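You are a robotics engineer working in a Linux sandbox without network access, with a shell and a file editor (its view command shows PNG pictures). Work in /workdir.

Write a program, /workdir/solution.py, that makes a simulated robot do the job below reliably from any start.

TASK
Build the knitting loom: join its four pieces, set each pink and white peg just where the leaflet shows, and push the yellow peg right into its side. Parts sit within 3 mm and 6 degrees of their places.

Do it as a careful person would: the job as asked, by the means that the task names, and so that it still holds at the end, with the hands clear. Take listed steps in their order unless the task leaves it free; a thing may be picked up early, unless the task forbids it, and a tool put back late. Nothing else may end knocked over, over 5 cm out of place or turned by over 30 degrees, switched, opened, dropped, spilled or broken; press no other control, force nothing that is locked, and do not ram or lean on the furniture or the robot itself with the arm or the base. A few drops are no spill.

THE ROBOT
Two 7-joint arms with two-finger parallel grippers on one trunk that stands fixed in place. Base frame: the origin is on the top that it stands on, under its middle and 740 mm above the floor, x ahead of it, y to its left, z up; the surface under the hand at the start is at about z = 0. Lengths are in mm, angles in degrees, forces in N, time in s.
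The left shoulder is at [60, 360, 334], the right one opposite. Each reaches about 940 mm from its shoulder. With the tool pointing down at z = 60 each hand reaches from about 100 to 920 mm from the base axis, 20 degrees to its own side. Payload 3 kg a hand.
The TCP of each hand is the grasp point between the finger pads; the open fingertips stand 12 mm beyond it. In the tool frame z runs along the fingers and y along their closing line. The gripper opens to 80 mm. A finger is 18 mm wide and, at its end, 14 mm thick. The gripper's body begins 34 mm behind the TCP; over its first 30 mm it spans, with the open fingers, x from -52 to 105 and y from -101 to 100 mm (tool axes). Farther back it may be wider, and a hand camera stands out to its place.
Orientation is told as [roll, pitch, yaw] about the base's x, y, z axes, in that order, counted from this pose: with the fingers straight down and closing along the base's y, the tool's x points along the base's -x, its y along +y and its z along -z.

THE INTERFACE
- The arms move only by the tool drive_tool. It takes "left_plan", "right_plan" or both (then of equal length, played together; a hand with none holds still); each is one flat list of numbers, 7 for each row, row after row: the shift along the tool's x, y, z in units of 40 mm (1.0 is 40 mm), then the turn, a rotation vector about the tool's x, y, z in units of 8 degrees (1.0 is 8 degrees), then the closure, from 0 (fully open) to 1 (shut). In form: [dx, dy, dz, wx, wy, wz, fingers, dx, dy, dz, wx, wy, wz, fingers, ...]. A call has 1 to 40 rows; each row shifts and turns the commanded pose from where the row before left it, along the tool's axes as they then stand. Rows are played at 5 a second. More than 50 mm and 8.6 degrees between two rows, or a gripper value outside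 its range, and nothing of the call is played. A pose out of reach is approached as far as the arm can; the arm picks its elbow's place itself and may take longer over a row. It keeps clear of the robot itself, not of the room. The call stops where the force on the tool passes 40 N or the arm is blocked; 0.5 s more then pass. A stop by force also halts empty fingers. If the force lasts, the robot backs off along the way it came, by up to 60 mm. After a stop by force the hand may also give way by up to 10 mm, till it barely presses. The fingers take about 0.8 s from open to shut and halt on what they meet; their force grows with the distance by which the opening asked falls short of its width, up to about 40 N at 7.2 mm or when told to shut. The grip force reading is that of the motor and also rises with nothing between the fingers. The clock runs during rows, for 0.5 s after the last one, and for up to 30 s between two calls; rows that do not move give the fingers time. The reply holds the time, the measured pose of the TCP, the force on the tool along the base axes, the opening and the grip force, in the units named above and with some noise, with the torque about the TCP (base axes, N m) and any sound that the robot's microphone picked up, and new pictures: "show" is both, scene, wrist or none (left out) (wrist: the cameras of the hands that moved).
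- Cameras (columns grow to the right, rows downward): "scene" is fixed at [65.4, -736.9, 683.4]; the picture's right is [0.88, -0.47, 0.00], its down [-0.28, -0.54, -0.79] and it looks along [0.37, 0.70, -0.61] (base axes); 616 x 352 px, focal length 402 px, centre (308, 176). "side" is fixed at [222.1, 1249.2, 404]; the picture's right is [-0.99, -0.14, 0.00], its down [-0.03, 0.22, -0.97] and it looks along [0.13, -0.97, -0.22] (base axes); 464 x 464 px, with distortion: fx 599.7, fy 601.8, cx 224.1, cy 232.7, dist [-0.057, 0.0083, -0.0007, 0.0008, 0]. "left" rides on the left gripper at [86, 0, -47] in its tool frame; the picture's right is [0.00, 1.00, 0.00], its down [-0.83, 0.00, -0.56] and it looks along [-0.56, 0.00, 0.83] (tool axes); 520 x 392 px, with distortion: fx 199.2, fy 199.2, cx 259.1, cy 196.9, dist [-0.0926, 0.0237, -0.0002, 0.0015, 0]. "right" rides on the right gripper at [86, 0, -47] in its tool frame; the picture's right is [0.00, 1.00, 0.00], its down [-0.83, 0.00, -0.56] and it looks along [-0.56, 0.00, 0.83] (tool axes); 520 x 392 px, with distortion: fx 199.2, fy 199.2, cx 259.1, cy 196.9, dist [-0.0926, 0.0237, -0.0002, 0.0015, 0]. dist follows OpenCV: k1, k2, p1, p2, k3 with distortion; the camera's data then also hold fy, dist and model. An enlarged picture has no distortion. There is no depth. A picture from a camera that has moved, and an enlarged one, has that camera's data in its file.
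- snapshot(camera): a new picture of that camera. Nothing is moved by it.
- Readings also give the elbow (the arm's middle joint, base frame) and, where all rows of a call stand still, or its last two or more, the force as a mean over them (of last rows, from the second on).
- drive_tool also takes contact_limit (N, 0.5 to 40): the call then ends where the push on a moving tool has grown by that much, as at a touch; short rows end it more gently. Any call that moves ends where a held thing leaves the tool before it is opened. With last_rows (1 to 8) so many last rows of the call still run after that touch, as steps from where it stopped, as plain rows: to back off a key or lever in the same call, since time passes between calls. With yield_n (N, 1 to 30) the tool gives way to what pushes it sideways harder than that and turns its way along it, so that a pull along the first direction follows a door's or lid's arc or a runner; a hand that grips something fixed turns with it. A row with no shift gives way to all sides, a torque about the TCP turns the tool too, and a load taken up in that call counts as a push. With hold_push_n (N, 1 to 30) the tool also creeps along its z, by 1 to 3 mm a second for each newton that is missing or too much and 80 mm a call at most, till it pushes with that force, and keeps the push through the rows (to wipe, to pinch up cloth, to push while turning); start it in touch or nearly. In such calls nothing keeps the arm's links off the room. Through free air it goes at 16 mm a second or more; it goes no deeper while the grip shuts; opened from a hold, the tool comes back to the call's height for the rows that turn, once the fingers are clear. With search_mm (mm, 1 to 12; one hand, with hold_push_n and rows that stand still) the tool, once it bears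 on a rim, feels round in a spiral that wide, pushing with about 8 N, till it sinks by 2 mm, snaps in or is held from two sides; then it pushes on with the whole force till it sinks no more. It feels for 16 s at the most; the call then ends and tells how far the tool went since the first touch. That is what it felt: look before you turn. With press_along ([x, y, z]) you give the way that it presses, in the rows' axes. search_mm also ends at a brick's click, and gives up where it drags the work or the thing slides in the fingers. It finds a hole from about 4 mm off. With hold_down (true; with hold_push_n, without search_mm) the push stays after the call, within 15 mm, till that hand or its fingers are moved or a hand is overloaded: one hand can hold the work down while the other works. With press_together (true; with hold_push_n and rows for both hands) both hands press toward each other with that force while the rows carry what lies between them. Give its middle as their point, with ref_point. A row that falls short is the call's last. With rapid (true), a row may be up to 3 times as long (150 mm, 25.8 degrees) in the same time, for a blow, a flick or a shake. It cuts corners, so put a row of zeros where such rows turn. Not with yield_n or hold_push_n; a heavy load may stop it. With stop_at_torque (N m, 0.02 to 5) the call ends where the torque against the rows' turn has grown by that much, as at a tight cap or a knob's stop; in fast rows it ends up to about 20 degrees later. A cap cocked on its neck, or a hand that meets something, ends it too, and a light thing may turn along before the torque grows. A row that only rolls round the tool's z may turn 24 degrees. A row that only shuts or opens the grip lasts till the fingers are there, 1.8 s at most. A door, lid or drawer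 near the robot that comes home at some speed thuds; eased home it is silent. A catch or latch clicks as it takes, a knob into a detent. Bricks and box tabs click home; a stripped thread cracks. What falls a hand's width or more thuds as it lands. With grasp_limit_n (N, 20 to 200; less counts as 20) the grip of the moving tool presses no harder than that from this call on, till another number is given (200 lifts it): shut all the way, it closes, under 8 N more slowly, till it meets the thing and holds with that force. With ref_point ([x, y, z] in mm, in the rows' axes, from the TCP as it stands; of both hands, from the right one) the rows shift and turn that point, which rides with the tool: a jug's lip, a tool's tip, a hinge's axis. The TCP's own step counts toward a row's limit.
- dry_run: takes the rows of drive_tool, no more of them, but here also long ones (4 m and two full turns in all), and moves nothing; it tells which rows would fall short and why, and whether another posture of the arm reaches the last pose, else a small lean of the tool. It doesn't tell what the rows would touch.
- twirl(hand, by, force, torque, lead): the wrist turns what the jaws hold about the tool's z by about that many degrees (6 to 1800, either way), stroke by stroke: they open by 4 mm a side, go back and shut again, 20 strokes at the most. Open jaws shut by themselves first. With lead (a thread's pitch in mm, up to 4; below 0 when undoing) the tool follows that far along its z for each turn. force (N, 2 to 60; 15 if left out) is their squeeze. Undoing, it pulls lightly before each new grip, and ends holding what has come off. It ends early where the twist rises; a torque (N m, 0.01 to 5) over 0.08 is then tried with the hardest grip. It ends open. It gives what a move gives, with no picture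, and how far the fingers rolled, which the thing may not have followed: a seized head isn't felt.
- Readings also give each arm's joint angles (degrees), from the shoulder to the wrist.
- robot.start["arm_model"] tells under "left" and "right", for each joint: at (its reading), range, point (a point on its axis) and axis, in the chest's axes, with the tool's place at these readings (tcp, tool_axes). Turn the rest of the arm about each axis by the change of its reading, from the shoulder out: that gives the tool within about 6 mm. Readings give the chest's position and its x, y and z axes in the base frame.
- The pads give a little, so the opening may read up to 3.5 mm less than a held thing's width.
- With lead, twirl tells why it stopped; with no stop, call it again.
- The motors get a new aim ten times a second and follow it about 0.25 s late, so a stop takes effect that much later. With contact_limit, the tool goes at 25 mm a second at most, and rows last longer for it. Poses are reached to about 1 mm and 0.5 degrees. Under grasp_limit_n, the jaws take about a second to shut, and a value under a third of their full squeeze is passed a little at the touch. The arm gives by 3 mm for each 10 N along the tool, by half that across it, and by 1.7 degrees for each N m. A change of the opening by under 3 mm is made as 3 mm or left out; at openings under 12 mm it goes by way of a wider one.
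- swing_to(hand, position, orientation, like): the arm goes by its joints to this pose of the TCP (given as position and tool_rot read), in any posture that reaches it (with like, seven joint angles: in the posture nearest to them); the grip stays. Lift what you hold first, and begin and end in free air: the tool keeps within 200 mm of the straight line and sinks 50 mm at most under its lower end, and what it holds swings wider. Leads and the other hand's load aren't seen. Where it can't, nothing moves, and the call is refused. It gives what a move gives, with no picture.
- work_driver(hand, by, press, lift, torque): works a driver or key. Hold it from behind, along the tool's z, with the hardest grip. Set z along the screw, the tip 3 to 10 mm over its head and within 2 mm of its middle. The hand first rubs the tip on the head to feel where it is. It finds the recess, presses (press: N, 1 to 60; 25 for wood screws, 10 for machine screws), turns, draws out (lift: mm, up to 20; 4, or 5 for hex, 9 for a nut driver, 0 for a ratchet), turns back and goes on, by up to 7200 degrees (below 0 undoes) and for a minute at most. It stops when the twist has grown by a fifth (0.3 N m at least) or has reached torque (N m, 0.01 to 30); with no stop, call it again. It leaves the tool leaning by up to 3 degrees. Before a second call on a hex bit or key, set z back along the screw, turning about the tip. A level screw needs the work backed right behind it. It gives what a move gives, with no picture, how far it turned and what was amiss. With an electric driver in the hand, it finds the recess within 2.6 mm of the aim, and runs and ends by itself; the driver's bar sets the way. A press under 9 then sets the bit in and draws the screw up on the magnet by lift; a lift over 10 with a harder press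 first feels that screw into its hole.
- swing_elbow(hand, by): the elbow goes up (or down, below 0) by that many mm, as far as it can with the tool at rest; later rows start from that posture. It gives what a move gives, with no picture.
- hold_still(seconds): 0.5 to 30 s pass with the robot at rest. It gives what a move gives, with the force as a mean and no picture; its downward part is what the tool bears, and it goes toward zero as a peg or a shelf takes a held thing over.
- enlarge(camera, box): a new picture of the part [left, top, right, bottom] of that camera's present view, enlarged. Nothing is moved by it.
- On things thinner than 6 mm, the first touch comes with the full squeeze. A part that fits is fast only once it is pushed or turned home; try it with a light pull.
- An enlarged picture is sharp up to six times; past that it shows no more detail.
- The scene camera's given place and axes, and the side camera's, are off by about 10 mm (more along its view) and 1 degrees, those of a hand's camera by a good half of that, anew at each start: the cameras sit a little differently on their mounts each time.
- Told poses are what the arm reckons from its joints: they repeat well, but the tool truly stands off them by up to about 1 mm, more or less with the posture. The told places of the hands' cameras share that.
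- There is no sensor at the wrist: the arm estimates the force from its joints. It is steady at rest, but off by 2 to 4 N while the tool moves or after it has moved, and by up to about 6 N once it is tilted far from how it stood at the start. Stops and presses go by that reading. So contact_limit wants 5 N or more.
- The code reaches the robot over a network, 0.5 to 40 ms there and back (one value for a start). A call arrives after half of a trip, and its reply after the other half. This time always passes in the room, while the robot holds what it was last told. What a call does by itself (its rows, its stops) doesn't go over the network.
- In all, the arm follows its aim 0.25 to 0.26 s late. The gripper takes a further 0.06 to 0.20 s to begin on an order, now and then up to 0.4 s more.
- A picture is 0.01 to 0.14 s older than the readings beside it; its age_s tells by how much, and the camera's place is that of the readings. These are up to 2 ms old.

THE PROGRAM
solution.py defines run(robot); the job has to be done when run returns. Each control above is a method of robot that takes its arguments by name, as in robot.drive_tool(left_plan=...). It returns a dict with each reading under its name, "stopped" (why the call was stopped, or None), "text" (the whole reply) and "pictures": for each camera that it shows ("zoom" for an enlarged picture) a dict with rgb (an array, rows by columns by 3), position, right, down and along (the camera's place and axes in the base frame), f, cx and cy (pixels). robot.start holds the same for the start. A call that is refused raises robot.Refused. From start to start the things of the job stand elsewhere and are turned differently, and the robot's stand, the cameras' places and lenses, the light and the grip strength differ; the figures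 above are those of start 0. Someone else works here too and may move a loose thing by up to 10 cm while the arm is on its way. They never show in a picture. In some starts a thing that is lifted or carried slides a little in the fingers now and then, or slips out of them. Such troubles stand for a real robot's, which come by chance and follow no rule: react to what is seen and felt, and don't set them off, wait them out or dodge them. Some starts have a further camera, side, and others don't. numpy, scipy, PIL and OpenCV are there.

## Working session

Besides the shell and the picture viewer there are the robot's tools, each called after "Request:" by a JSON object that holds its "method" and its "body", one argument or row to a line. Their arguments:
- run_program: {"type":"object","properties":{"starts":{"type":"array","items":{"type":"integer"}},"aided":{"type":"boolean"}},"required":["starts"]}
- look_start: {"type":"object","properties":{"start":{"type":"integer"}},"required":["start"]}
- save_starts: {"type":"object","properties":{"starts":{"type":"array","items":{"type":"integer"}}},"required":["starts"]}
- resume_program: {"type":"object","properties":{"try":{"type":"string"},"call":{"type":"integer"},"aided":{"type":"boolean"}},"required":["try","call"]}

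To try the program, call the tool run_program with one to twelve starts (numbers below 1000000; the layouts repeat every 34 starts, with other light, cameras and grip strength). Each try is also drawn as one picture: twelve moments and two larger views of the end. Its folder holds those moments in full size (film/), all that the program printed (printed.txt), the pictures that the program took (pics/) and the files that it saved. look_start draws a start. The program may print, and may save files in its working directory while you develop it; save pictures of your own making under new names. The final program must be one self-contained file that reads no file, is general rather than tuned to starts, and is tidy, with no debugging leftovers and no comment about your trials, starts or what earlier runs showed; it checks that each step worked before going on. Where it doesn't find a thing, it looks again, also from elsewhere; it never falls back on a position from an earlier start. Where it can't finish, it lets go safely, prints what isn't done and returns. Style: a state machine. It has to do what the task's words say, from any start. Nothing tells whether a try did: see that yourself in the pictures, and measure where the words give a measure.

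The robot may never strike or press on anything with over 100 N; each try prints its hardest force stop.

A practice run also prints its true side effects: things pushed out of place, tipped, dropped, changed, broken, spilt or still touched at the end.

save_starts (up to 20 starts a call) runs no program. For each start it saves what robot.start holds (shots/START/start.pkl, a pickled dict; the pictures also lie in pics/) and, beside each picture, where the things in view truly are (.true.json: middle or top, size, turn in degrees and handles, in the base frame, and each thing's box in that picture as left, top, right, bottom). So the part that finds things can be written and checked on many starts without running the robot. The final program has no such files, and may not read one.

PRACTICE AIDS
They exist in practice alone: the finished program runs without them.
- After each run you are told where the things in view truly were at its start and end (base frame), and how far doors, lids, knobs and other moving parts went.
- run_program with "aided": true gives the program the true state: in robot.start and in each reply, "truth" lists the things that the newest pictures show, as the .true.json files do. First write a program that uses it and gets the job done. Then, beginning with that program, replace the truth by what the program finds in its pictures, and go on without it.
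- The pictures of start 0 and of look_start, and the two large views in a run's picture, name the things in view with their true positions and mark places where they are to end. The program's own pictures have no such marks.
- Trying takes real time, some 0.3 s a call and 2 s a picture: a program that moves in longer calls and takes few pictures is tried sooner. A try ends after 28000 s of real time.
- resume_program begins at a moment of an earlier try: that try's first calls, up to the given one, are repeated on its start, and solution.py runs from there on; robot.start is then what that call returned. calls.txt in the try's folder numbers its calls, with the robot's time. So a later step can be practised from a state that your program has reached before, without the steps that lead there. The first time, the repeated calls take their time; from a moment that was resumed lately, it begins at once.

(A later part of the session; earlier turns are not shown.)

View /workdir/pics/m.png

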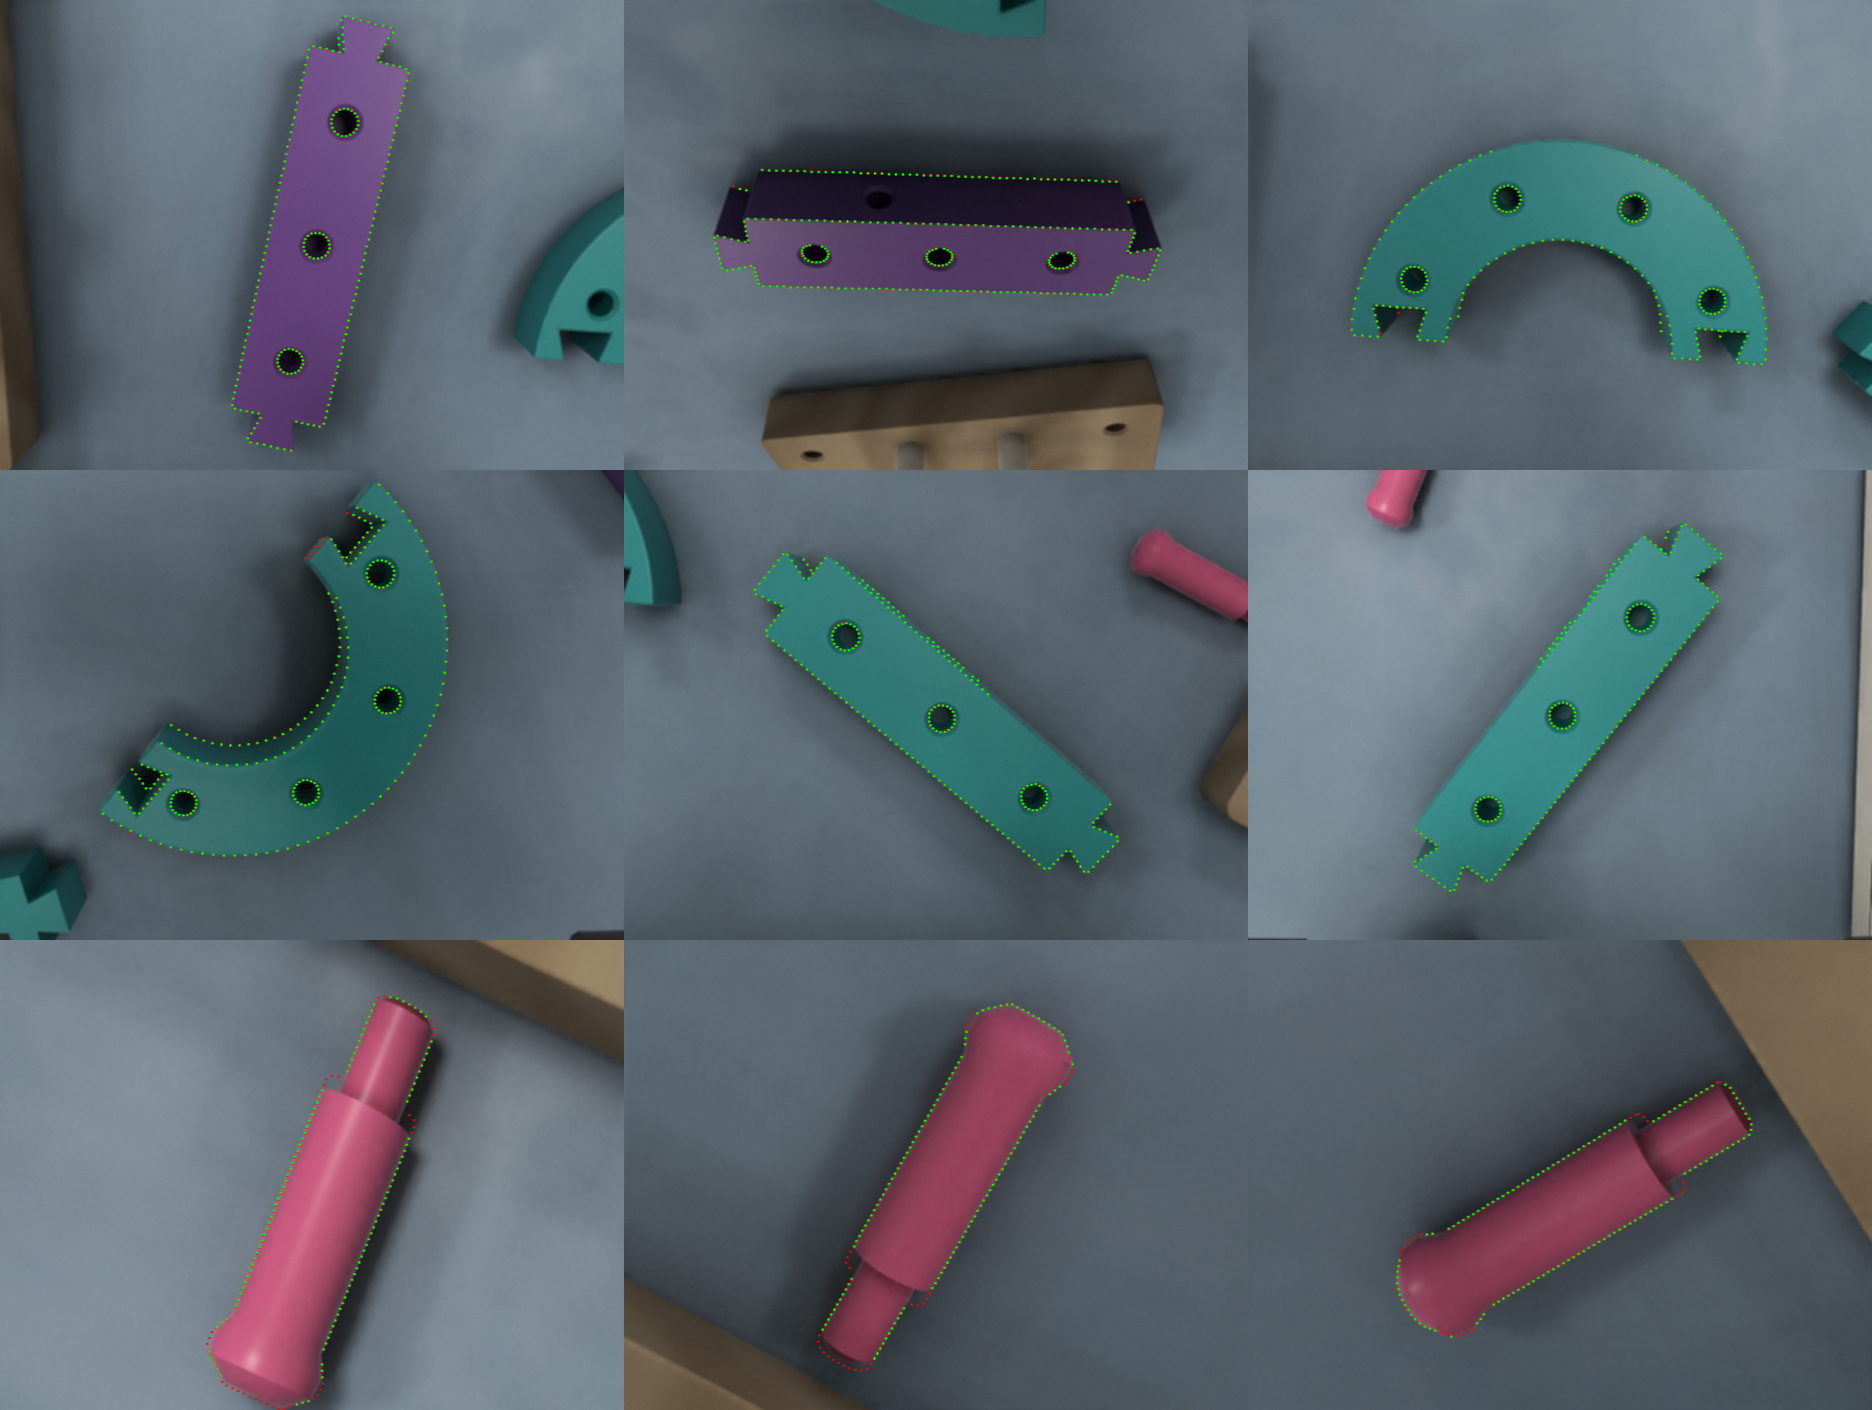

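```bash
cd /workdir && ls && cat src/00_head.py src/10_shapes.py
```

```text
dev
pics
runs
shots
solution.py
src
start0
tr.py
"""Builds the knitting loom with two arms.  Lengths are in mm, angles in degrees, forces in N.

The hand cameras map the table and are calibrated on the fingers and the pieces.  A state machine then
lays the purple bar on a free spot, lowers the two bends and the teal bar onto their dovetails, sets the
pink and the white pegs and pushes the yellow peg in.  Every step is aimed and checked by camera.
"""
import itertools
import math
from dataclasses import dataclass, field
from functools import cached_property

import cv2
import numpy as np
from scipy.optimize import least_squares
from scipy.spatial.transform import Rotation


# ---------------------------------------------------------------- poses (4 x 4 matrices)

def frame(x=0.0, y=0.0, z=0.0, yaw=0.0, pitch=0.0, roll=0.0):
    cy, sy, cp, sp, cr, sr = (f(math.radians(a)) for a in (yaw, pitch, roll) for f in (math.cos, math.sin))
    return np.array([[cy * cp, cy * sp * sr - sy * cr, cy * sp * cr + sy * sr, x],
                     [sy * cp, sy * sp * sr + cy * cr, sy * sp * cr - cy * sr, y],
                     [-sp, cp * sr, cp * cr, z],
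                     [0.0, 0.0, 0.0, 1.0]])


FINGERS_DOWN = frame(pitch=180)


def tool_frame(x, y, z, yaw, lean=0.0):
    """A tool pose; a positive lean about the closing line raises the camera's side."""
    return frame(x, y, z, yaw, lean) @ FINGERS_DOWN


def twist(six):
    """The pose made of a shift and a rotation vector."""
    pose = np.eye(4)
    pose[:3, :3] = cv2.Rodrigues(np.radians(np.asarray(six[3:], float)))[0]
    pose[:3, 3] = six[:3]
    return pose


def untwist(pose):
    return np.r_[pose[:3, 3], Rotation.from_matrix(pose[:3, :3]).as_rotvec(degrees=True)]


def inv(pose):
    back = np.eye(4)
    back[:3, :3] = pose[:3, :3].T
    back[:3, 3] = -pose[:3, :3].T @ pose[:3, 3]
    return back


def carry(pose, points):
    return np.asarray(points, float) @ pose[:3, :3].T + pose[:3, 3]


def shifted(pose, by):
    moved = pose.copy()
    moved[:3, 3] += by
    return moved


def raised(pose, by):
    return shifted(pose, (0, 0, by))


def heading(vector):
    return math.degrees(math.atan2(vector[1], vector[0]))


def yaw_of(pose):
    return heading(pose[:2, 0])


def wrap(angle):
    return (angle + 180) % 360 - 180


def norm(vector):
    return float(np.linalg.norm(vector))


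def angle_between(a, b):
    return math.degrees(math.atan2(norm(np.cross(a, b)), np.dot(a, b)))


def apart(a, b):
    """The horizontal distance between two poses."""
    return norm(a[:2, 3] - b[:2, 3])


def levelled(pose, z=0.0):
    return frame(pose[0, 3], pose[1, 3], z, yaw_of(pose))


def box_corners(box):
    return np.array(list(itertools.product(*box)), float)


def box_distance(points, boxes):
    """Signed distances (points by boxes) to boxes given as ((x0, x1), (y0, y1), (z0, z1))."""
    boxes = np.asarray(boxes, float)
    beyond = np.abs(points[:, None] - boxes.mean(2)) - (boxes[:, :, 1] - boxes[:, :, 0]) / 2
    return np.sqrt((np.maximum(beyond, 0) ** 2).sum(2)) + np.minimum(beyond.max(2), 0)


def ramp(value, zero, one):
    return np.clip((value - zero) / (one - zero), 0, 1)
# ---------------------------------------------------------------- the parts

HEIGHT = 22.0
PEG_LENGTH = 52.5
PEG_TIP = 12.0
RACK_FLOOR = HEIGHT - PEG_TIP


@dataclass
class Contour:
    """Points on the edges that a camera sees, in the shape's own frame."""
    points: np.ndarray
    tangents: np.ndarray
    outward: np.ndarray
    kinds: np.ndarray

    SKYLINE, CREASE, HOLE = range(3)

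    def select(self, keep):
        return Contour(self.points[keep], self.tangents[keep], self.outward[keep], self.kinds[keep])


class Prism:
    """A flat part: outlines (the part lies to their left) drawn up from z = 0, with chamfered holes."""
    CELL = 0.25
    REACH = 140

    def __init__(self, outlines, holes=(), height=HEIGHT):
        self.outlines = [np.array(outline, float) for outline in outlines]
        self.holes = np.array(holes, float).reshape(-1, 2)
        self.height = height
        corners = np.vstack(self.outlines)
        self.box = (*zip(corners.min(0), corners.max(0)), (0, height))
        self.middle = np.mean(self.box, 1)
        self.bounds = np.vstack([np.c_[corners, np.full(len(corners), z)] for z in (0, height)])
        self.rim, self.along = self._walk_round()
        self.mask = np.zeros((int(2 * self.REACH / self.CELL),) * 2, np.uint8)
        cv2.fillPoly(self.mask, [np.int32(np.round((o + self.REACH) / self.CELL)) for o in self.outlines], 1)
        self.mask = cv2.erode(self.mask, np.ones((3, 3)))
        grid = np.mgrid[-self.REACH:self.REACH:7, -self.REACH:self.REACH:7].reshape(2, -1).T
        self.face = grid[self.covers(grid)].astype(float)
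        plan = np.vstack([self.face, self.rim[::2]])
        self.balls = np.vstack([np.c_[plan, np.full(len(plan), height), np.zeros(len(plan))],
                                np.c_[self.rim[::2], np.tile([height / 2, 0], (len(self.rim[::2]), 1))]])

    def _walk_round(self):
        points, tangents = [], []
        for outline in self.outlines:
            for a, b in zip(outline, np.roll(outline, -1, 0)):
                length = norm(b - a)
                steps = [length / 2] if length < 4 else np.linspace(1.2, length - 1.2, round(length / 2.2))
                points += [a + (b - a) * s / length for s in steps]
                tangents += [(b - a) / length] * len(steps)
        return np.array(points), np.array(tangents)

    def covers(self, points):
        cells = np.clip(np.round((points[..., :2] + self.REACH) / self.CELL).astype(int), 0, len(self.mask) - 1)
        return self.mask[cells[..., 1], cells[..., 0]] > 0

    def hides(self, points, eye):
        """Which points lie behind this part as seen from the eye."""
        levels = np.linspace(0.5, self.height, 8)
        share = (levels - points[:, 2:]) / np.maximum(eye[2] - points[:, 2:], 1e-6)
        crossings = points[:, None] + share[..., None] * (eye - points)[:, None]
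        return (self.covers(crossings) & (share > 0.004) & (share < 1)).any(1)

    def contour(self, eye):
        count = len(self.rim)
        tangents = np.c_[self.along, np.zeros(count)]
        outward = np.cross(tangents, [0, 0, 1])
        top, foot = (np.c_[self.rim, np.full(count, z)] for z in (self.height, 0))
        facing = ((eye - top) * outward).sum(1) / np.linalg.norm(eye - top, axis=1)
        wall = facing > 0.06
        sharp = wall | (facing < 0.005)
        seen = wall & ~self.hides(foot, eye)
        points = [top[sharp], foot[seen]]
        directions = [tangents[sharp], tangents[seen]]
        kinds = [np.where(wall[sharp], Contour.CREASE, Contour.SKYLINE), np.full(seen.sum(), Contour.SKYLINE)]
        for hole in self.holes:
            bore = bore_contour(np.r_[hole, self.height], eye)
            points.append(bore.points)
            directions.append(bore.tangents)
            kinds.append(bore.kinds)
        directions = np.vstack(directions)
        return Contour(np.vstack(points), directions, np.cross(directions, [0, 0, 1]), np.concatenate(kinds))


def bore_contour(mouth, eye, count=20):
    """The lower edge of the chamfer of an upright hole, as far as the rim leaves it in sight."""
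    turn = np.arange(count) * 2 * np.pi / count
    radial = np.c_[np.cos(turn), np.sin(turn), np.zeros(count)]
    points = mouth + 4.1 * radial - [0, 0, 1]
    sight = eye - points
    seen = (sight * radial).sum(1) < 1.05 * sight[:, 2]
    return Contour(points, np.cross(radial, [0, 0, 1]), -radial, np.full(count, Contour.HOLE)).select(seen)


class Turned:
    """A round part along z, tip at the origin, made of convex sections given as (z, radius) lists."""

    def __init__(self, sections):
        turn = np.arange(48) * 2 * np.pi / 48
        self.sections = [np.vstack([np.c_[r * np.cos(turn), r * np.sin(turn), np.full(48, z)] for z, r in section])
                         for section in sections]
        self.profile = np.array([ring for section in sections for ring in section], float)
        widest, length = self.profile[:, 1].max(), self.profile[:, 0].max()
        self.box = ((-widest, widest), (-widest, widest), (0, length))
        self.middle = np.mean(self.box, 1)
        self.bounds = np.vstack(self.sections)[::4]
        self.balls = np.array([[0, 0, z, r] for z, r in
                               [(4, 4.5), (9, 4.5), (16, 6.3), (23, 6.3), (30, 6.3), (37, 6.3), (length - 6.5, 7.8)]])

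    def radius(self, z):
        return np.interp(z, self.profile[:, 0] + np.arange(len(self.profile)) * 1e-6, self.profile[:, 1], 0, 0)

    def hides(self, points, eye):
        sight = eye - points
        share = np.clip(-(points[:, :2] * sight[:, :2]).sum(1) / ((sight[:, :2] ** 2).sum(1) + 1e-9), 0, 1)
        length = np.linalg.norm(sight, axis=1, keepdims=True)
        near = points[:, None] + (share[:, None] + np.linspace(-12, 12, 9) / length)[..., None] * sight[:, None]
        radius = self.radius(near[..., 2])
        return ((radius > 0) & (np.hypot(near[..., 0], near[..., 1]) < radius + 0.6)).any(1) & (share > 0)

    def contour(self, eye):
        ahead = (self.middle - eye) / norm(self.middle - eye)
        across = np.cross(ahead, [0.01, 0.007, 1])
        across /= norm(across)
        axes = np.c_[across, np.cross(ahead, across)]

        def flatten(points):
            return np.float32(1000 * ((points - eye) @ axes) / ((points - eye) @ ahead)[:, None])

        hulls = [section[cv2.convexHull(flatten(section), returnPoints=False)[:, 0]] for section in self.sections]
        outlines = [flatten(hull) for hull in hulls]
        points, tangents, outward = [], [], []
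        for index, hull in enumerate(hulls):
            loop = np.vstack([hull, hull[:1]])
            run = np.r_[0, np.cumsum(np.linalg.norm(np.diff(loop, axis=0) @ axes, axis=1))]
            marks = np.arange(0.3, run[-1], 0.8)
            here = np.column_stack([np.interp(marks, run, loop[:, k]) for k in range(3)])
            along = np.diff(loop, axis=0)[np.searchsorted(run, marks, side="right") - 1]
            along /= np.linalg.norm(along, axis=1, keepdims=True)
            out = np.cross(along, ahead)
            out *= np.sign((out * (here - hull.mean(0))).sum(1))[:, None]
            free = [all(cv2.pointPolygonTest(other, (float(u), float(v)), True) < -2
                        for k, other in enumerate(outlines) if k != index) for u, v in flatten(here)]
            points.append(here[free])
            tangents.append(along[free])
            outward.append(out[free])
        points = np.vstack(points)
        return Contour(points, np.vstack(tangents), np.vstack(outward), np.full(len(points), Contour.SKYLINE))


def arc(radius, first, last, count, x=0.0):
    return [(x + radius * math.cos(a), radius * math.sin(a)) for a in np.radians(np.linspace(first, last, count))]


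def bar_outline():
    end = [(56.9, -15), (56.9, -4.95), (66.9, -7.9), (66.9, 7.9), (56.9, 4.95), (56.9, 15)]
    return end + [(-x, -y) for x, y in end]


def bend_outline():
    def socket(y):
        return [(0.2, y + 5.35), (10.3, y + 8.4), (10.3, y - 8.4), (0.2, y - 5.35)]
    return arc(64.9, -89.82, 89.82, 61) + socket(50) + arc(35.1, 89.67, -89.67, 37) + socket(-50)


def rectangle(length, width):
    return [(length / 2, -width / 2), (length / 2, width / 2), (-length / 2, width / 2), (-length / 2, -width / 2)]


BAR = Prism([bar_outline()], [(-38, 0), (0, 0), (38, 0)])
BEND = Prism([bend_outline()], arc(50, -67.5, 67.5, 4))
RACK = Prism([rectangle(180, 88)])
PEG = Turned([[(0, 3.4), (0.6, 4), (PEG_TIP, 4)],
              [(PEG_TIP, 6), (44, 6)],
              [(44, 6), (47, 7.5), (49, 7.5), (PEG_LENGTH, 4)]])

# The loom's frame is in its middle, on the table, with the purple bar at -y and its side hole facing -y.
# As on the leaflet, the pegs alternate all the way round, with a white one in the middle of the purple bar.
SEATS = {"purple": frame(y=-50), "east": frame(x=57), "teal": frame(y=50), "west": frame(x=-57, yaw=180)}
HOLES = np.array([(-38, -50), (0, -50), (38, -50)] + arc(50, -67.5, 67.5, 4, 57)
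                 + [(38, 50), (0, 50), (-38, 50)] + arc(50, 112.5, 247.5, 4, -57))
HOLE_COLOURS = ["pink", "white"] * 7
SIDE_HOLE = np.array([19.0, -15.0, 11.0])
RING = Prism([arc(64.9, -90, 90, 61, 57) + arc(64.9, 90, 270, 61, -57),
              arc(35.1, 90, -90, 37, 57) + arc(35.1, 270, 90, 37, -57)], HOLES)


@dataclass(eq=False)
class Thing:
    shape: object
    colour: str
    pose: np.ndarray
    fixed: bool = False

    @property
    def place(self):
        return carry(self.pose, self.shape.middle)

    @property
    def upright(self):
        return self.pose[2, 2] > 0.9

    def balls(self, pose=None):
        """Balls (x, y, z, radius) that stand for the thing in checks for clearance."""
        return np.c_[carry(self.pose if pose is None else pose, self.shape.balls[:, :3]), self.shape.balls[:, 3]]
```

```bash
cd /workdir && cat src/20_vision.py && cat dev/build.sh dev/dbg.py dev/data.py dev/explib.py tr.py && ls runs runs/008_start11
```

```text
# ---------------------------------------------------------------- the hand and its camera

MOUNT = np.array([[0, -0.8268, -0.5625, 85.8], [1, 0, 0, 0], [0, -0.5625, 0.8268, -47.1], [0, 0, 0, 1]])
OPEN = 80.0
BODY_BOXES = [((-18, 18), (-101, 101), (-48, -34)),
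              ((-24, 24), (-104, 104), (-100, -46)),
              ((-53, -28), (-14, 14), (-77, -45)),
              ((72, 100), (-14, 14), (-70, -47)),
              ((86, 110), (-14, 14), (-84, -58)),
              ((24, 80), (-8, 8), (-106, -66)),
              ((-48, 48), (-82, 82), (-150, -100))]


def finger_boxes(width):
    """Boxes in the tool's frame: for each finger its tip, its slanting middle and its root."""
    boxes = []
    for inner, outer, thick, heights in ((0, 14.5, 9, (-7, 12)), (7, 20, 10, (-14, -7)), (10, 26, 10.5, (-34, -14))):
        boxes += [((-thick, thick), sorted((side * (width / 2 + inner), side * (width / 2 + outer))), heights)
                  for side in (-1, 1)]
    return boxes


def hand_boxes(width):
    return finger_boxes(width) + BODY_BOXES


class Camera:
    """What is learnt about a hand's camera: its error on the mount and how it renders the table."""

    def __init__(self):
        self.error = np.eye(4)
        self.table = np.zeros(3)


class View:
    """One picture of a hand's camera."""

    def __init__(self, picture, camera, width):
        self.camera = camera
        self.width = width
        self.rgb = np.asarray(picture["rgb"])
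        self.focal = np.array([picture["f"], picture.get("fy", picture["f"])], float)
        self.centre = np.array([picture["cx"], picture["cy"]], float) - 0.5
        self.distortion = picture.get("dist")
        self.size = np.array(self.rgb.shape[1::-1])
        u, _, v = np.linalg.svd(np.c_[picture["right"], picture["down"], picture["along"]])
        self.told = np.eye(4)
        self.told[:3, :3], self.told[:3, 3] = u @ v, picture["position"]
        self.tool = self.told @ inv(MOUNT)
        self.maps = {}

    @property
    def pose(self):
        return self.told @ self.camera.error

    @property
    def eye(self):
        return self.pose[:3, 3]

    def project(self, points, pose=None):
        seen = carry(inv(self.pose if pose is None else pose), points)
        flat = seen[..., :2] / np.maximum(seen[..., 2:], 1)
        if self.distortion is not None:
            k1, k2, p1, p2, k3 = self.distortion
            x, y = flat[..., 0], flat[..., 1]
            r = x * x + y * y
            flat = flat * (1 + r * (k1 + r * (k2 + r * k3)))[..., None] + np.stack(
                [2 * p1 * x * y + p2 * (r + 2 * x * x), p1 * (r + 2 * y * y) + 2 * p2 * x * y], -1)
        return flat * self.focal + self.centre

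    def contains(self, pixels, margin=1.0):
        return ((pixels >= margin) & (pixels <= self.size - 1 - margin)).all(-1)

    def scale(self, point):
        """Pixels per mm at a point."""
        return self.focal[0] / max(carry(inv(self.pose), point)[2], 20)

    def behind_hand(self, points, margin=1.5):
        """Which points are hidden by the fingers or the gripper's body."""
        back = inv(self.tool)
        eye = carry(back, self.eye)
        sight = carry(back, points) - eye
        sight[np.abs(sight) < 1e-6] = 1e-6
        boxes = np.array(finger_boxes(self.width) + BODY_BOXES[:2], float) + [-margin, margin]
        shares = (boxes - eye[:, None]) / sight[:, None, :, None]
        enter, leave = shares.min(3).max(2), shares.max(3).min(2)
        return ((enter < leave) & (enter < 1) & (leave > 0)).any(1)

    def shows(self, points):
        return self.contains(self.project(points), 2) & ~self.behind_hand(points)

    @cached_property
    def smooth(self):
        return cv2.GaussianBlur(np.float32(self.rgb), (0, 0), 0.8)

    @cached_property
    def tints(self):
        """Logarithms of red over green, blue over green, and green."""
        red, green, blue = cv2.split(np.log(self.smooth + 4))
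        return np.dstack([red - green, blue - green, green])

    def likeness(self, colour):
        """For each pixel, from 0 to 1, how well it matches a colour; tints count from the table's."""
        if colour not in self.maps:
            red, blue, light = cv2.split(np.float32(self.tints - self.camera.table))
            grey_red, grey_blue = -self.camera.table[:2]
            paleness = (red * grey_red + blue * grey_blue) / (grey_red ** 2 + grey_blue ** 2)
            tests = {
                "teal": lambda: (ramp(-red, 0.1, 0.3), ramp(blue + 0.25 * red, 0.1, 0)),
                "purple": lambda: (ramp(blue, 0.04, 0.16), ramp(red, 0.08, 0.24), ramp(blue - 0.45 * red, -0.08, 0)),
                "pink": lambda: (ramp(red, 0.28, 0.55), ramp(blue - 0.3 * red, -0.42, -0.3),
                                 ramp(blue - 0.45 * red, 0, -0.08)),
                "yellow": lambda: (ramp(-blue - red, 0.12, 0.35), ramp(-blue, 0.4, 0.7), ramp(red, 0.05, 0.15)),
                "wood": lambda: (ramp(red - blue, 0.42, 0.62), ramp(-blue, 0.2, 0.3), ramp(-blue - red, 0.35, 0.2)),
                "white": lambda: (ramp(paleness + np.clip(light, 0, 0.4), 0.3, 0.8), ramp(light, -0.9, -0.6),
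                                  ramp(np.hypot(red - grey_red, blue - grey_blue), 0.3, 0.2)),
                "table": lambda: (ramp(paleness, 0.6, 0.4), ramp(np.hypot(red, blue), 0.17, 0.11),
                                  ramp(light, -0.95, -0.75)),
            }
            self.maps[colour] = np.float32(math.prod(tests[colour]()))
        return self.maps[colour]

    def sample(self, image, pixels):
        grid = np.float32(pixels).reshape(len(pixels), -1, 2)
        values = cv2.remap(image, grid, None, cv2.INTER_LINEAR, borderMode=cv2.BORDER_REPLICATE)
        return values.reshape(pixels.shape[:-1] + image.shape[2:])

    def share(self, colour, points):
        """How much of the colour is seen at these points; None if most of them are out of sight."""
        seen = self.shows(points)
        if seen.mean() < 0.5:
            return None
        return float(self.sample(self.likeness(colour), self.project(points[seen])).mean())


# ---------------------------------------------------------------- fitting shapes to pictures

@dataclass
class Matches:
    """Edge points of a shape, the pixels where they were found, and the edges' normals in the picture."""
    view: View
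    points: np.ndarray
    pixels: np.ndarray
    normals: np.ndarray
    sought: int

    def misses(self, pose, camera_pose=None):
        return ((self.view.project(carry(pose, self.points), camera_pose) - self.pixels) * self.normals).sum(1)


def peak_offsets(strength, offsets):
    """For each row the place of its highest value, between the samples, and that value."""
    rows = np.arange(len(strength))
    best = np.clip(strength.argmax(1), 1, len(offsets) - 2)
    before, peak, after = (strength[rows, best + k] for k in (-1, 0, 1))
    nudge = np.clip((before - after) / np.minimum(2 * (before - 2 * peak + after), -1e-9), -1, 1)
    return offsets[best] + nudge * (offsets[1] - offsets[0]), np.where((peak >= before) & (peak >= after), peak, 0)


def match_edges(view, contour, pose, colours, reach, others=()):
    """Looks for a contour's edges within `reach` pixels: from afar by colour, close by by contrast."""
    coarse = reach > 3
    if coarse:
        contour = contour.select(contour.kinds != Contour.CREASE)
    world = carry(pose, contour.points)
    seen = view.contains(view.project(world), 3) & ~view.behind_hand(world)
    for other in others:
        back = inv(other.pose)
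        seen &= ~other.shape.hides(carry(back, world), carry(back, view.eye))
    contour = contour.select(seen)
    if not seen.any():
        return Matches(view, contour.points, np.zeros((0, 2)), np.zeros((0, 2)), 0)
    pixels = view.project(world[seen])
    along, outward = (view.project(carry(pose, contour.points + 0.1 * d)) - pixels
                      for d in (contour.tangents, contour.outward))
    normals = along[:, ::-1] * [1, -1] / (np.linalg.norm(along, axis=1, keepdims=True) + 1e-9)
    normals *= np.sign((normals * outward).sum(1))[:, None]

    step, side = (0.5, 4) if coarse else (0.25, 4)
    count = math.ceil(reach / step)
    offsets = np.arange(-count, count + 1) * step
    line = pixels[:, None] + (np.arange(-count - side, count + side + 1) * step)[:, None] * normals[:, None]
    own = sum(view.sample(view.likeness(colour), line) for colour in colours)
    rgb = view.sample(view.smooth, line)
    inner, outer = slice(0, -2 * side), slice(2 * side, None)
    change = rgb[:, inner] - rgb[:, outer]
    darker = change.mean(2) / (rgb[:, inner].mean(2) + 10)
    is_hole = (contour.kinds == Contour.HOLE)[:, None]
    if coarse:
        strength = np.where(is_hole, 1.2 * darker * own[:, inner], own[:, inner] - own[:, outer])
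        found, peak = peak_offsets(strength * (1 - 0.4 * (offsets / reach) ** 2), offsets)
        good = peak > 0.22
    else:
        strength = np.linalg.norm(change, axis=2) + np.linalg.norm(change - change.mean(2, keepdims=True), axis=2)
        strength[is_hole & (darker < 0)] = 0
        found, peak = peak_offsets(strength * (1 - 0.15 * (offsets / reach) ** 2), offsets)
        good = (peak > 9) & (own[:, :side + 1].max(1) > 0.3)
    return Matches(view, contour.points[good], (pixels + found[:, None] * normals)[good], normals[good], len(good))


@dataclass
class Fit:
    pose: np.ndarray
    quality: float
    matches: list = field(default_factory=list)


def solve_pose(matches, pose, guess, pivot, slack, tolerance):
    """Gauss-Newton on the edge misses, held to the guess by `slack` (mm and degrees about the pivot)."""
    for _ in range(4):
        offset = untwist(inv(guess @ pivot) @ pose @ pivot)
        normal, pull = np.diag(1 / np.square(slack)), -offset / np.square(slack)
        nudges = [pose @ pivot @ twist(0.05 * axis) @ inv(pivot) for axis in np.eye(6)]
        for match in matches:
            if len(match.points):
                misses = match.misses(pose)
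                slopes = np.column_stack([(match.misses(nudge) - misses) / 0.05 for nudge in nudges])
                weights = min(1, 40 / len(misses)) / (tolerance ** 2 + misses ** 2 * (1 + (misses / tolerance) ** 2 / 9))
                normal = normal + slopes.T @ (slopes * weights[:, None])
                pull = pull - slopes.T @ (misses * weights)
        pose = pose @ pivot @ twist(np.linalg.solve(normal, pull)) @ inv(pivot)
    return pose


def fit_shape(shape, colours, guess, views, slack, reach, others=(), pivot=None):
    """Fits a shape that is within `reach` mm of the guess; the quality is the share of its edges that agree."""
    pivot = frame(*shape.middle) if pivot is None else pivot
    pose = guess
    scales = [view.scale(carry(guess, shape.middle)) for view in views]
    spans = [reach, reach]
    while spans[-1] * max(scales) > 6:
        spans.append(spans[-1] * 0.6)
    plan = [[max(span * scale, 3.5) for scale in scales] for span in spans] + [[2.5] * len(views), [1.8] * len(views)]
    matches = []
    for reaches in plan:
        matches = [match_edges(view, shape.contour(carry(inv(pose), view.eye)), pose, colours, pixels, others)
                   for view, pixels in zip(views, reaches)]
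        pose = solve_pose(matches, pose, guess, pivot, np.asarray(slack, float), max(0.35, max(reaches) / 6))
    agreeing = sum((np.abs(match.misses(pose)) < 0.9).sum() for match in matches)
    return Fit(pose, agreeing / max(sum(match.sought for match in matches), 25), matches)
#!/bin/bash
cd /workdir; python3 - "$@" <<'P'
import glob,sys
parts=[open(f).read().strip('\n') for f in sorted(glob.glob('src/*.py'))]
open('dev/sol.py','w').write('\n\n\n'.join(parts)+'\n')
open('solution.py','w').write('\n\n\n'.join(parts+[open(f).read().strip('\n') for f in sys.argv[1:]])+'\n')
P
import sys; sys.path.insert(0,'/workdir/dev')
from sol import *
import pickle,glob
np.set_printoptions(precision=2,suppress=True,linewidth=200)
def draw(view,fits,sc=1.5):
    im=cv2.resize(view.rgb[...,::-1],None,fx=sc,fy=sc,interpolation=cv2.INTER_CUBIC)
    for shape,f in fits:
        c=shape.contour(carry(inv(f.pose),view.eye))
        for u in view.project(carry(f.pose,c.points)): cv2.circle(im,tuple(int(x) for x in np.clip(((u+.5)*sc-.5)*16,-1e6,1e6)),8,(0,0,255),-1,cv2.LINE_AA,4)
        for m in f.matches:
            if m.view is view:
                for u,e in zip(m.pixels,m.misses(f.pose)):
                    if abs(e)<.9: cv2.circle(im,tuple(int(x) for x in ((u+.5)*sc-.5)*16),10,(0,255,0),-1,cv2.LINE_AA,4)
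    return im
def sheet(ims,nc,path='/workdir/pics/m.png'):
    H=max(i.shape[0] for i in ims);W=max(i.shape[1] for i in ims)
    M=np.zeros((H*((len(ims)+nc-1)//nc),W*nc,3),np.uint8)
    for k,i in enumerate(ims): M[k//nc*H:k//nc*H+i.shape[0],k%nc*W:k%nc*W+i.shape[1]]=i if i.ndim==3 else i[...,None]
    cv2.imwrite(path,M)
import pickle,glob,cv2,numpy as np,json,os
ST=[('right',a) for a in(-80,-45,-10,25,60)]+[('left',a) for a in(-45,-10,25,60)]
def pic(f):
    j=json.load(open(f[:-3]+'json')); j={k:(np.array(v) if isinstance(v,list) else v) for k,v in j.items()}
    j['rgb']=cv2.imread(f)[...,::-1].copy(); return j
def survey(s):
    d=f'/workdir/runs/010_start{s}'; fs=sorted(f for f in glob.glob(d+'/pics/*.png') if not os.path.basename(f).startswith('000'))
    return [(h,[pic(f) for f in fs[5*k:5*k+5]],pickle.load(open(f'{d}/sv_{h}{a}.pkl','rb'))[1]) for k,(h,a) in enumerate(ST)]
STARTS=[0,1,2,4,8,10,12,14,17,22,23,25]
import numpy as np, cv2, pickle, math
from scipy.spatial.transform import Rotation as Rot
R0=np.diag([-1.,1,-1])
def ori(r,p,y): return Rot.from_euler('xyz',[r,p,y],degrees=True).as_matrix()@R0
class Rig:
    def __init__(s,robot):
        s.r=robot; s.last=robot.start; s.g={'left':0.,'right':0.}; s.n=0; s.log={}
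    def pose(s,h): return np.array(s.last[h+'_position']),ori(*s.last[h+'_tool_rot'])
    def rows(s,h,way,step=40,turn=8):
        p,R=s.pose(h); out=[]
        for q,Q in way:
            q=np.array(q,float); w=Rot.from_matrix(R.T@Q).as_rotvec()
            n=max(1,math.ceil(np.linalg.norm(q-p)/step),math.ceil(np.degrees(np.linalg.norm(w))/turn))
            d=(q-p)/n; S=Rot.from_rotvec(w/n).as_matrix()
            for i in range(n):
                out.append([*(R.T@d/40),*(np.degrees(w/n)/8),s.g[h]]); R=R@S
            p=q
        return out
    def move(s,h,*way,step=40,turn=8,still=0,**kw):
        rows=s.rows(h,way,step,turn)+[[0]*6+[s.g[h]]]*still
        for i in range(0,len(rows),40):
            s.last=s.r.drive_tool(**{h+'_plan':[float(x) for r in rows[i:i+40] for x in r]},**kw)
            if s.last['stopped']: break
        s.say(h); return s.last
    def say(s,h,t=''):
        l=s.last; print(t,l['clock'],h,l[h+'_position'],l[h+'_tool_rot'],'F',l[h+'_wrist_force'],'w',l[h+'_gripper_width'],l[h+'_grasp_force'],'stop',l['stopped'],l.get('sound',''))
    def grip(s,h,w,**kw):
        s.g[h]=1-w/80
        s.last=s.r.drive_tool(**{h+'_plan':[0,0,0,0,0,0,s.g[h]]},**kw); s.say(h,'grip'); return s.last
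    def keep(s,name,pic):
        cv2.imwrite(name+'.png',pic['rgb'][:,:,::-1]); pickle.dump((pic,{k:v for k,v in s.last.items() if k!='pictures'}),open(name+'.pkl','wb')); return pic
    def snap(s,name,c): return s.keep(name,s.r.snapshot(camera=c)['pictures'][c])
    def zoom(s,name,c,box): return s.keep(name,s.r.enlarge(camera=c,box=[float(b) for b in box])['pictures']['zoom'])
    def look_at(s,h,pt,dist,R):
        al=R@np.array([-.5624,0,.8268]); cam=np.array(pt)-al*dist
        return cam-R@np.array([86,0,-47.]),R
def proj(pic,P):
    P=np.atleast_2d(P)-pic['position']; z=P@pic['along']; x=P@pic['right']/z; y=P@pic['down']/z
    if 'dist' in pic:
        k1,k2,p1,p2,k3=pic['dist']; r=x*x+y*y; k=1+k1*r+k2*r*r+k3*r**3
        x,y=x*k+2*p1*x*y+p2*(r+2*x*x),y*k+p1*(r+2*y*y)+2*p2*x*y
    return np.c_[pic['cx']+pic['f']*x,pic['cy']+pic.get('fy',pic['f'])*y]
import json,glob,pickle,numpy as np
def truth(i):
    th={}
    for f in glob.glob(f'/workdir/shots/{i}/pics/*.true.json'):
        for t in json.load(open(f))['things']:
            th[(t['name'],tuple(t.get('centre',t.get('top',[]))))]=t
    return list(th.values())
if __name__=='__main__':
  for i in range(34):
    d=pickle.load(open(f'shots/{i}/start.pkl','rb'))
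    T=truth(i)
    pg=[t for t in T if t['name']=='loom peg']
    print(i,d['left_position'],d['right_position'],d['chest position'],list(d['pictures']),'pegs',len(pg),'lying',sum(t['tilt']>40 for t in pg),'rack',sum(t['centre'][2]>30 for t in pg))
    print('    ',[(t['name'][-4:],[int(x) for x in t['centre']],int(t['yaw']),t['tilt']) for t in T if t['name']!='loom peg'])
runs:
003_start11
004_start11
005_start11
006_start11
007_start11
008_start11
009_start0
009_start14
009_start23
009_start4
010_start0
010_start1
010_start10
010_start12
010_start14
010_start17
010_start2
010_start22
010_start23
010_start25
010_start4
010_start8

runs/008_start11:
bend0.pkl
bend0.png
bend1.pkl
bend1.png
bend2.pkl
bend2.png
bend3.pkl
bend3.png
bend4.pkl
bend4.png
calls.txt
film
film.png
fing0.pkl
fing0.png
fing20.pkl
fing20.png
fing50.pkl
fing50.png
fing80.pkl
fing80.png
peg0.pkl
peg0.png
peg1.pkl
peg1.png
peg2.pkl
peg2.png
pics
printed.txt
purple0.pkl
purple0.png
purple1.pkl
purple1.png
purple2.pkl
purple2.png
purple3.pkl
purple3.png
purple4.pkl
purple4.png
purple5.pkl
purple5.png
solution.py
teal0.pkl
teal0.png
teal1.pkl
teal1.png
teal2.pkl
teal2.png
teal3.pkl
teal3.png
yel0.pkl
yel0.png
yel1.pkl
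yel1.png
yel2.pkl
yel2.png
yel3.pkl
yel3.png
```

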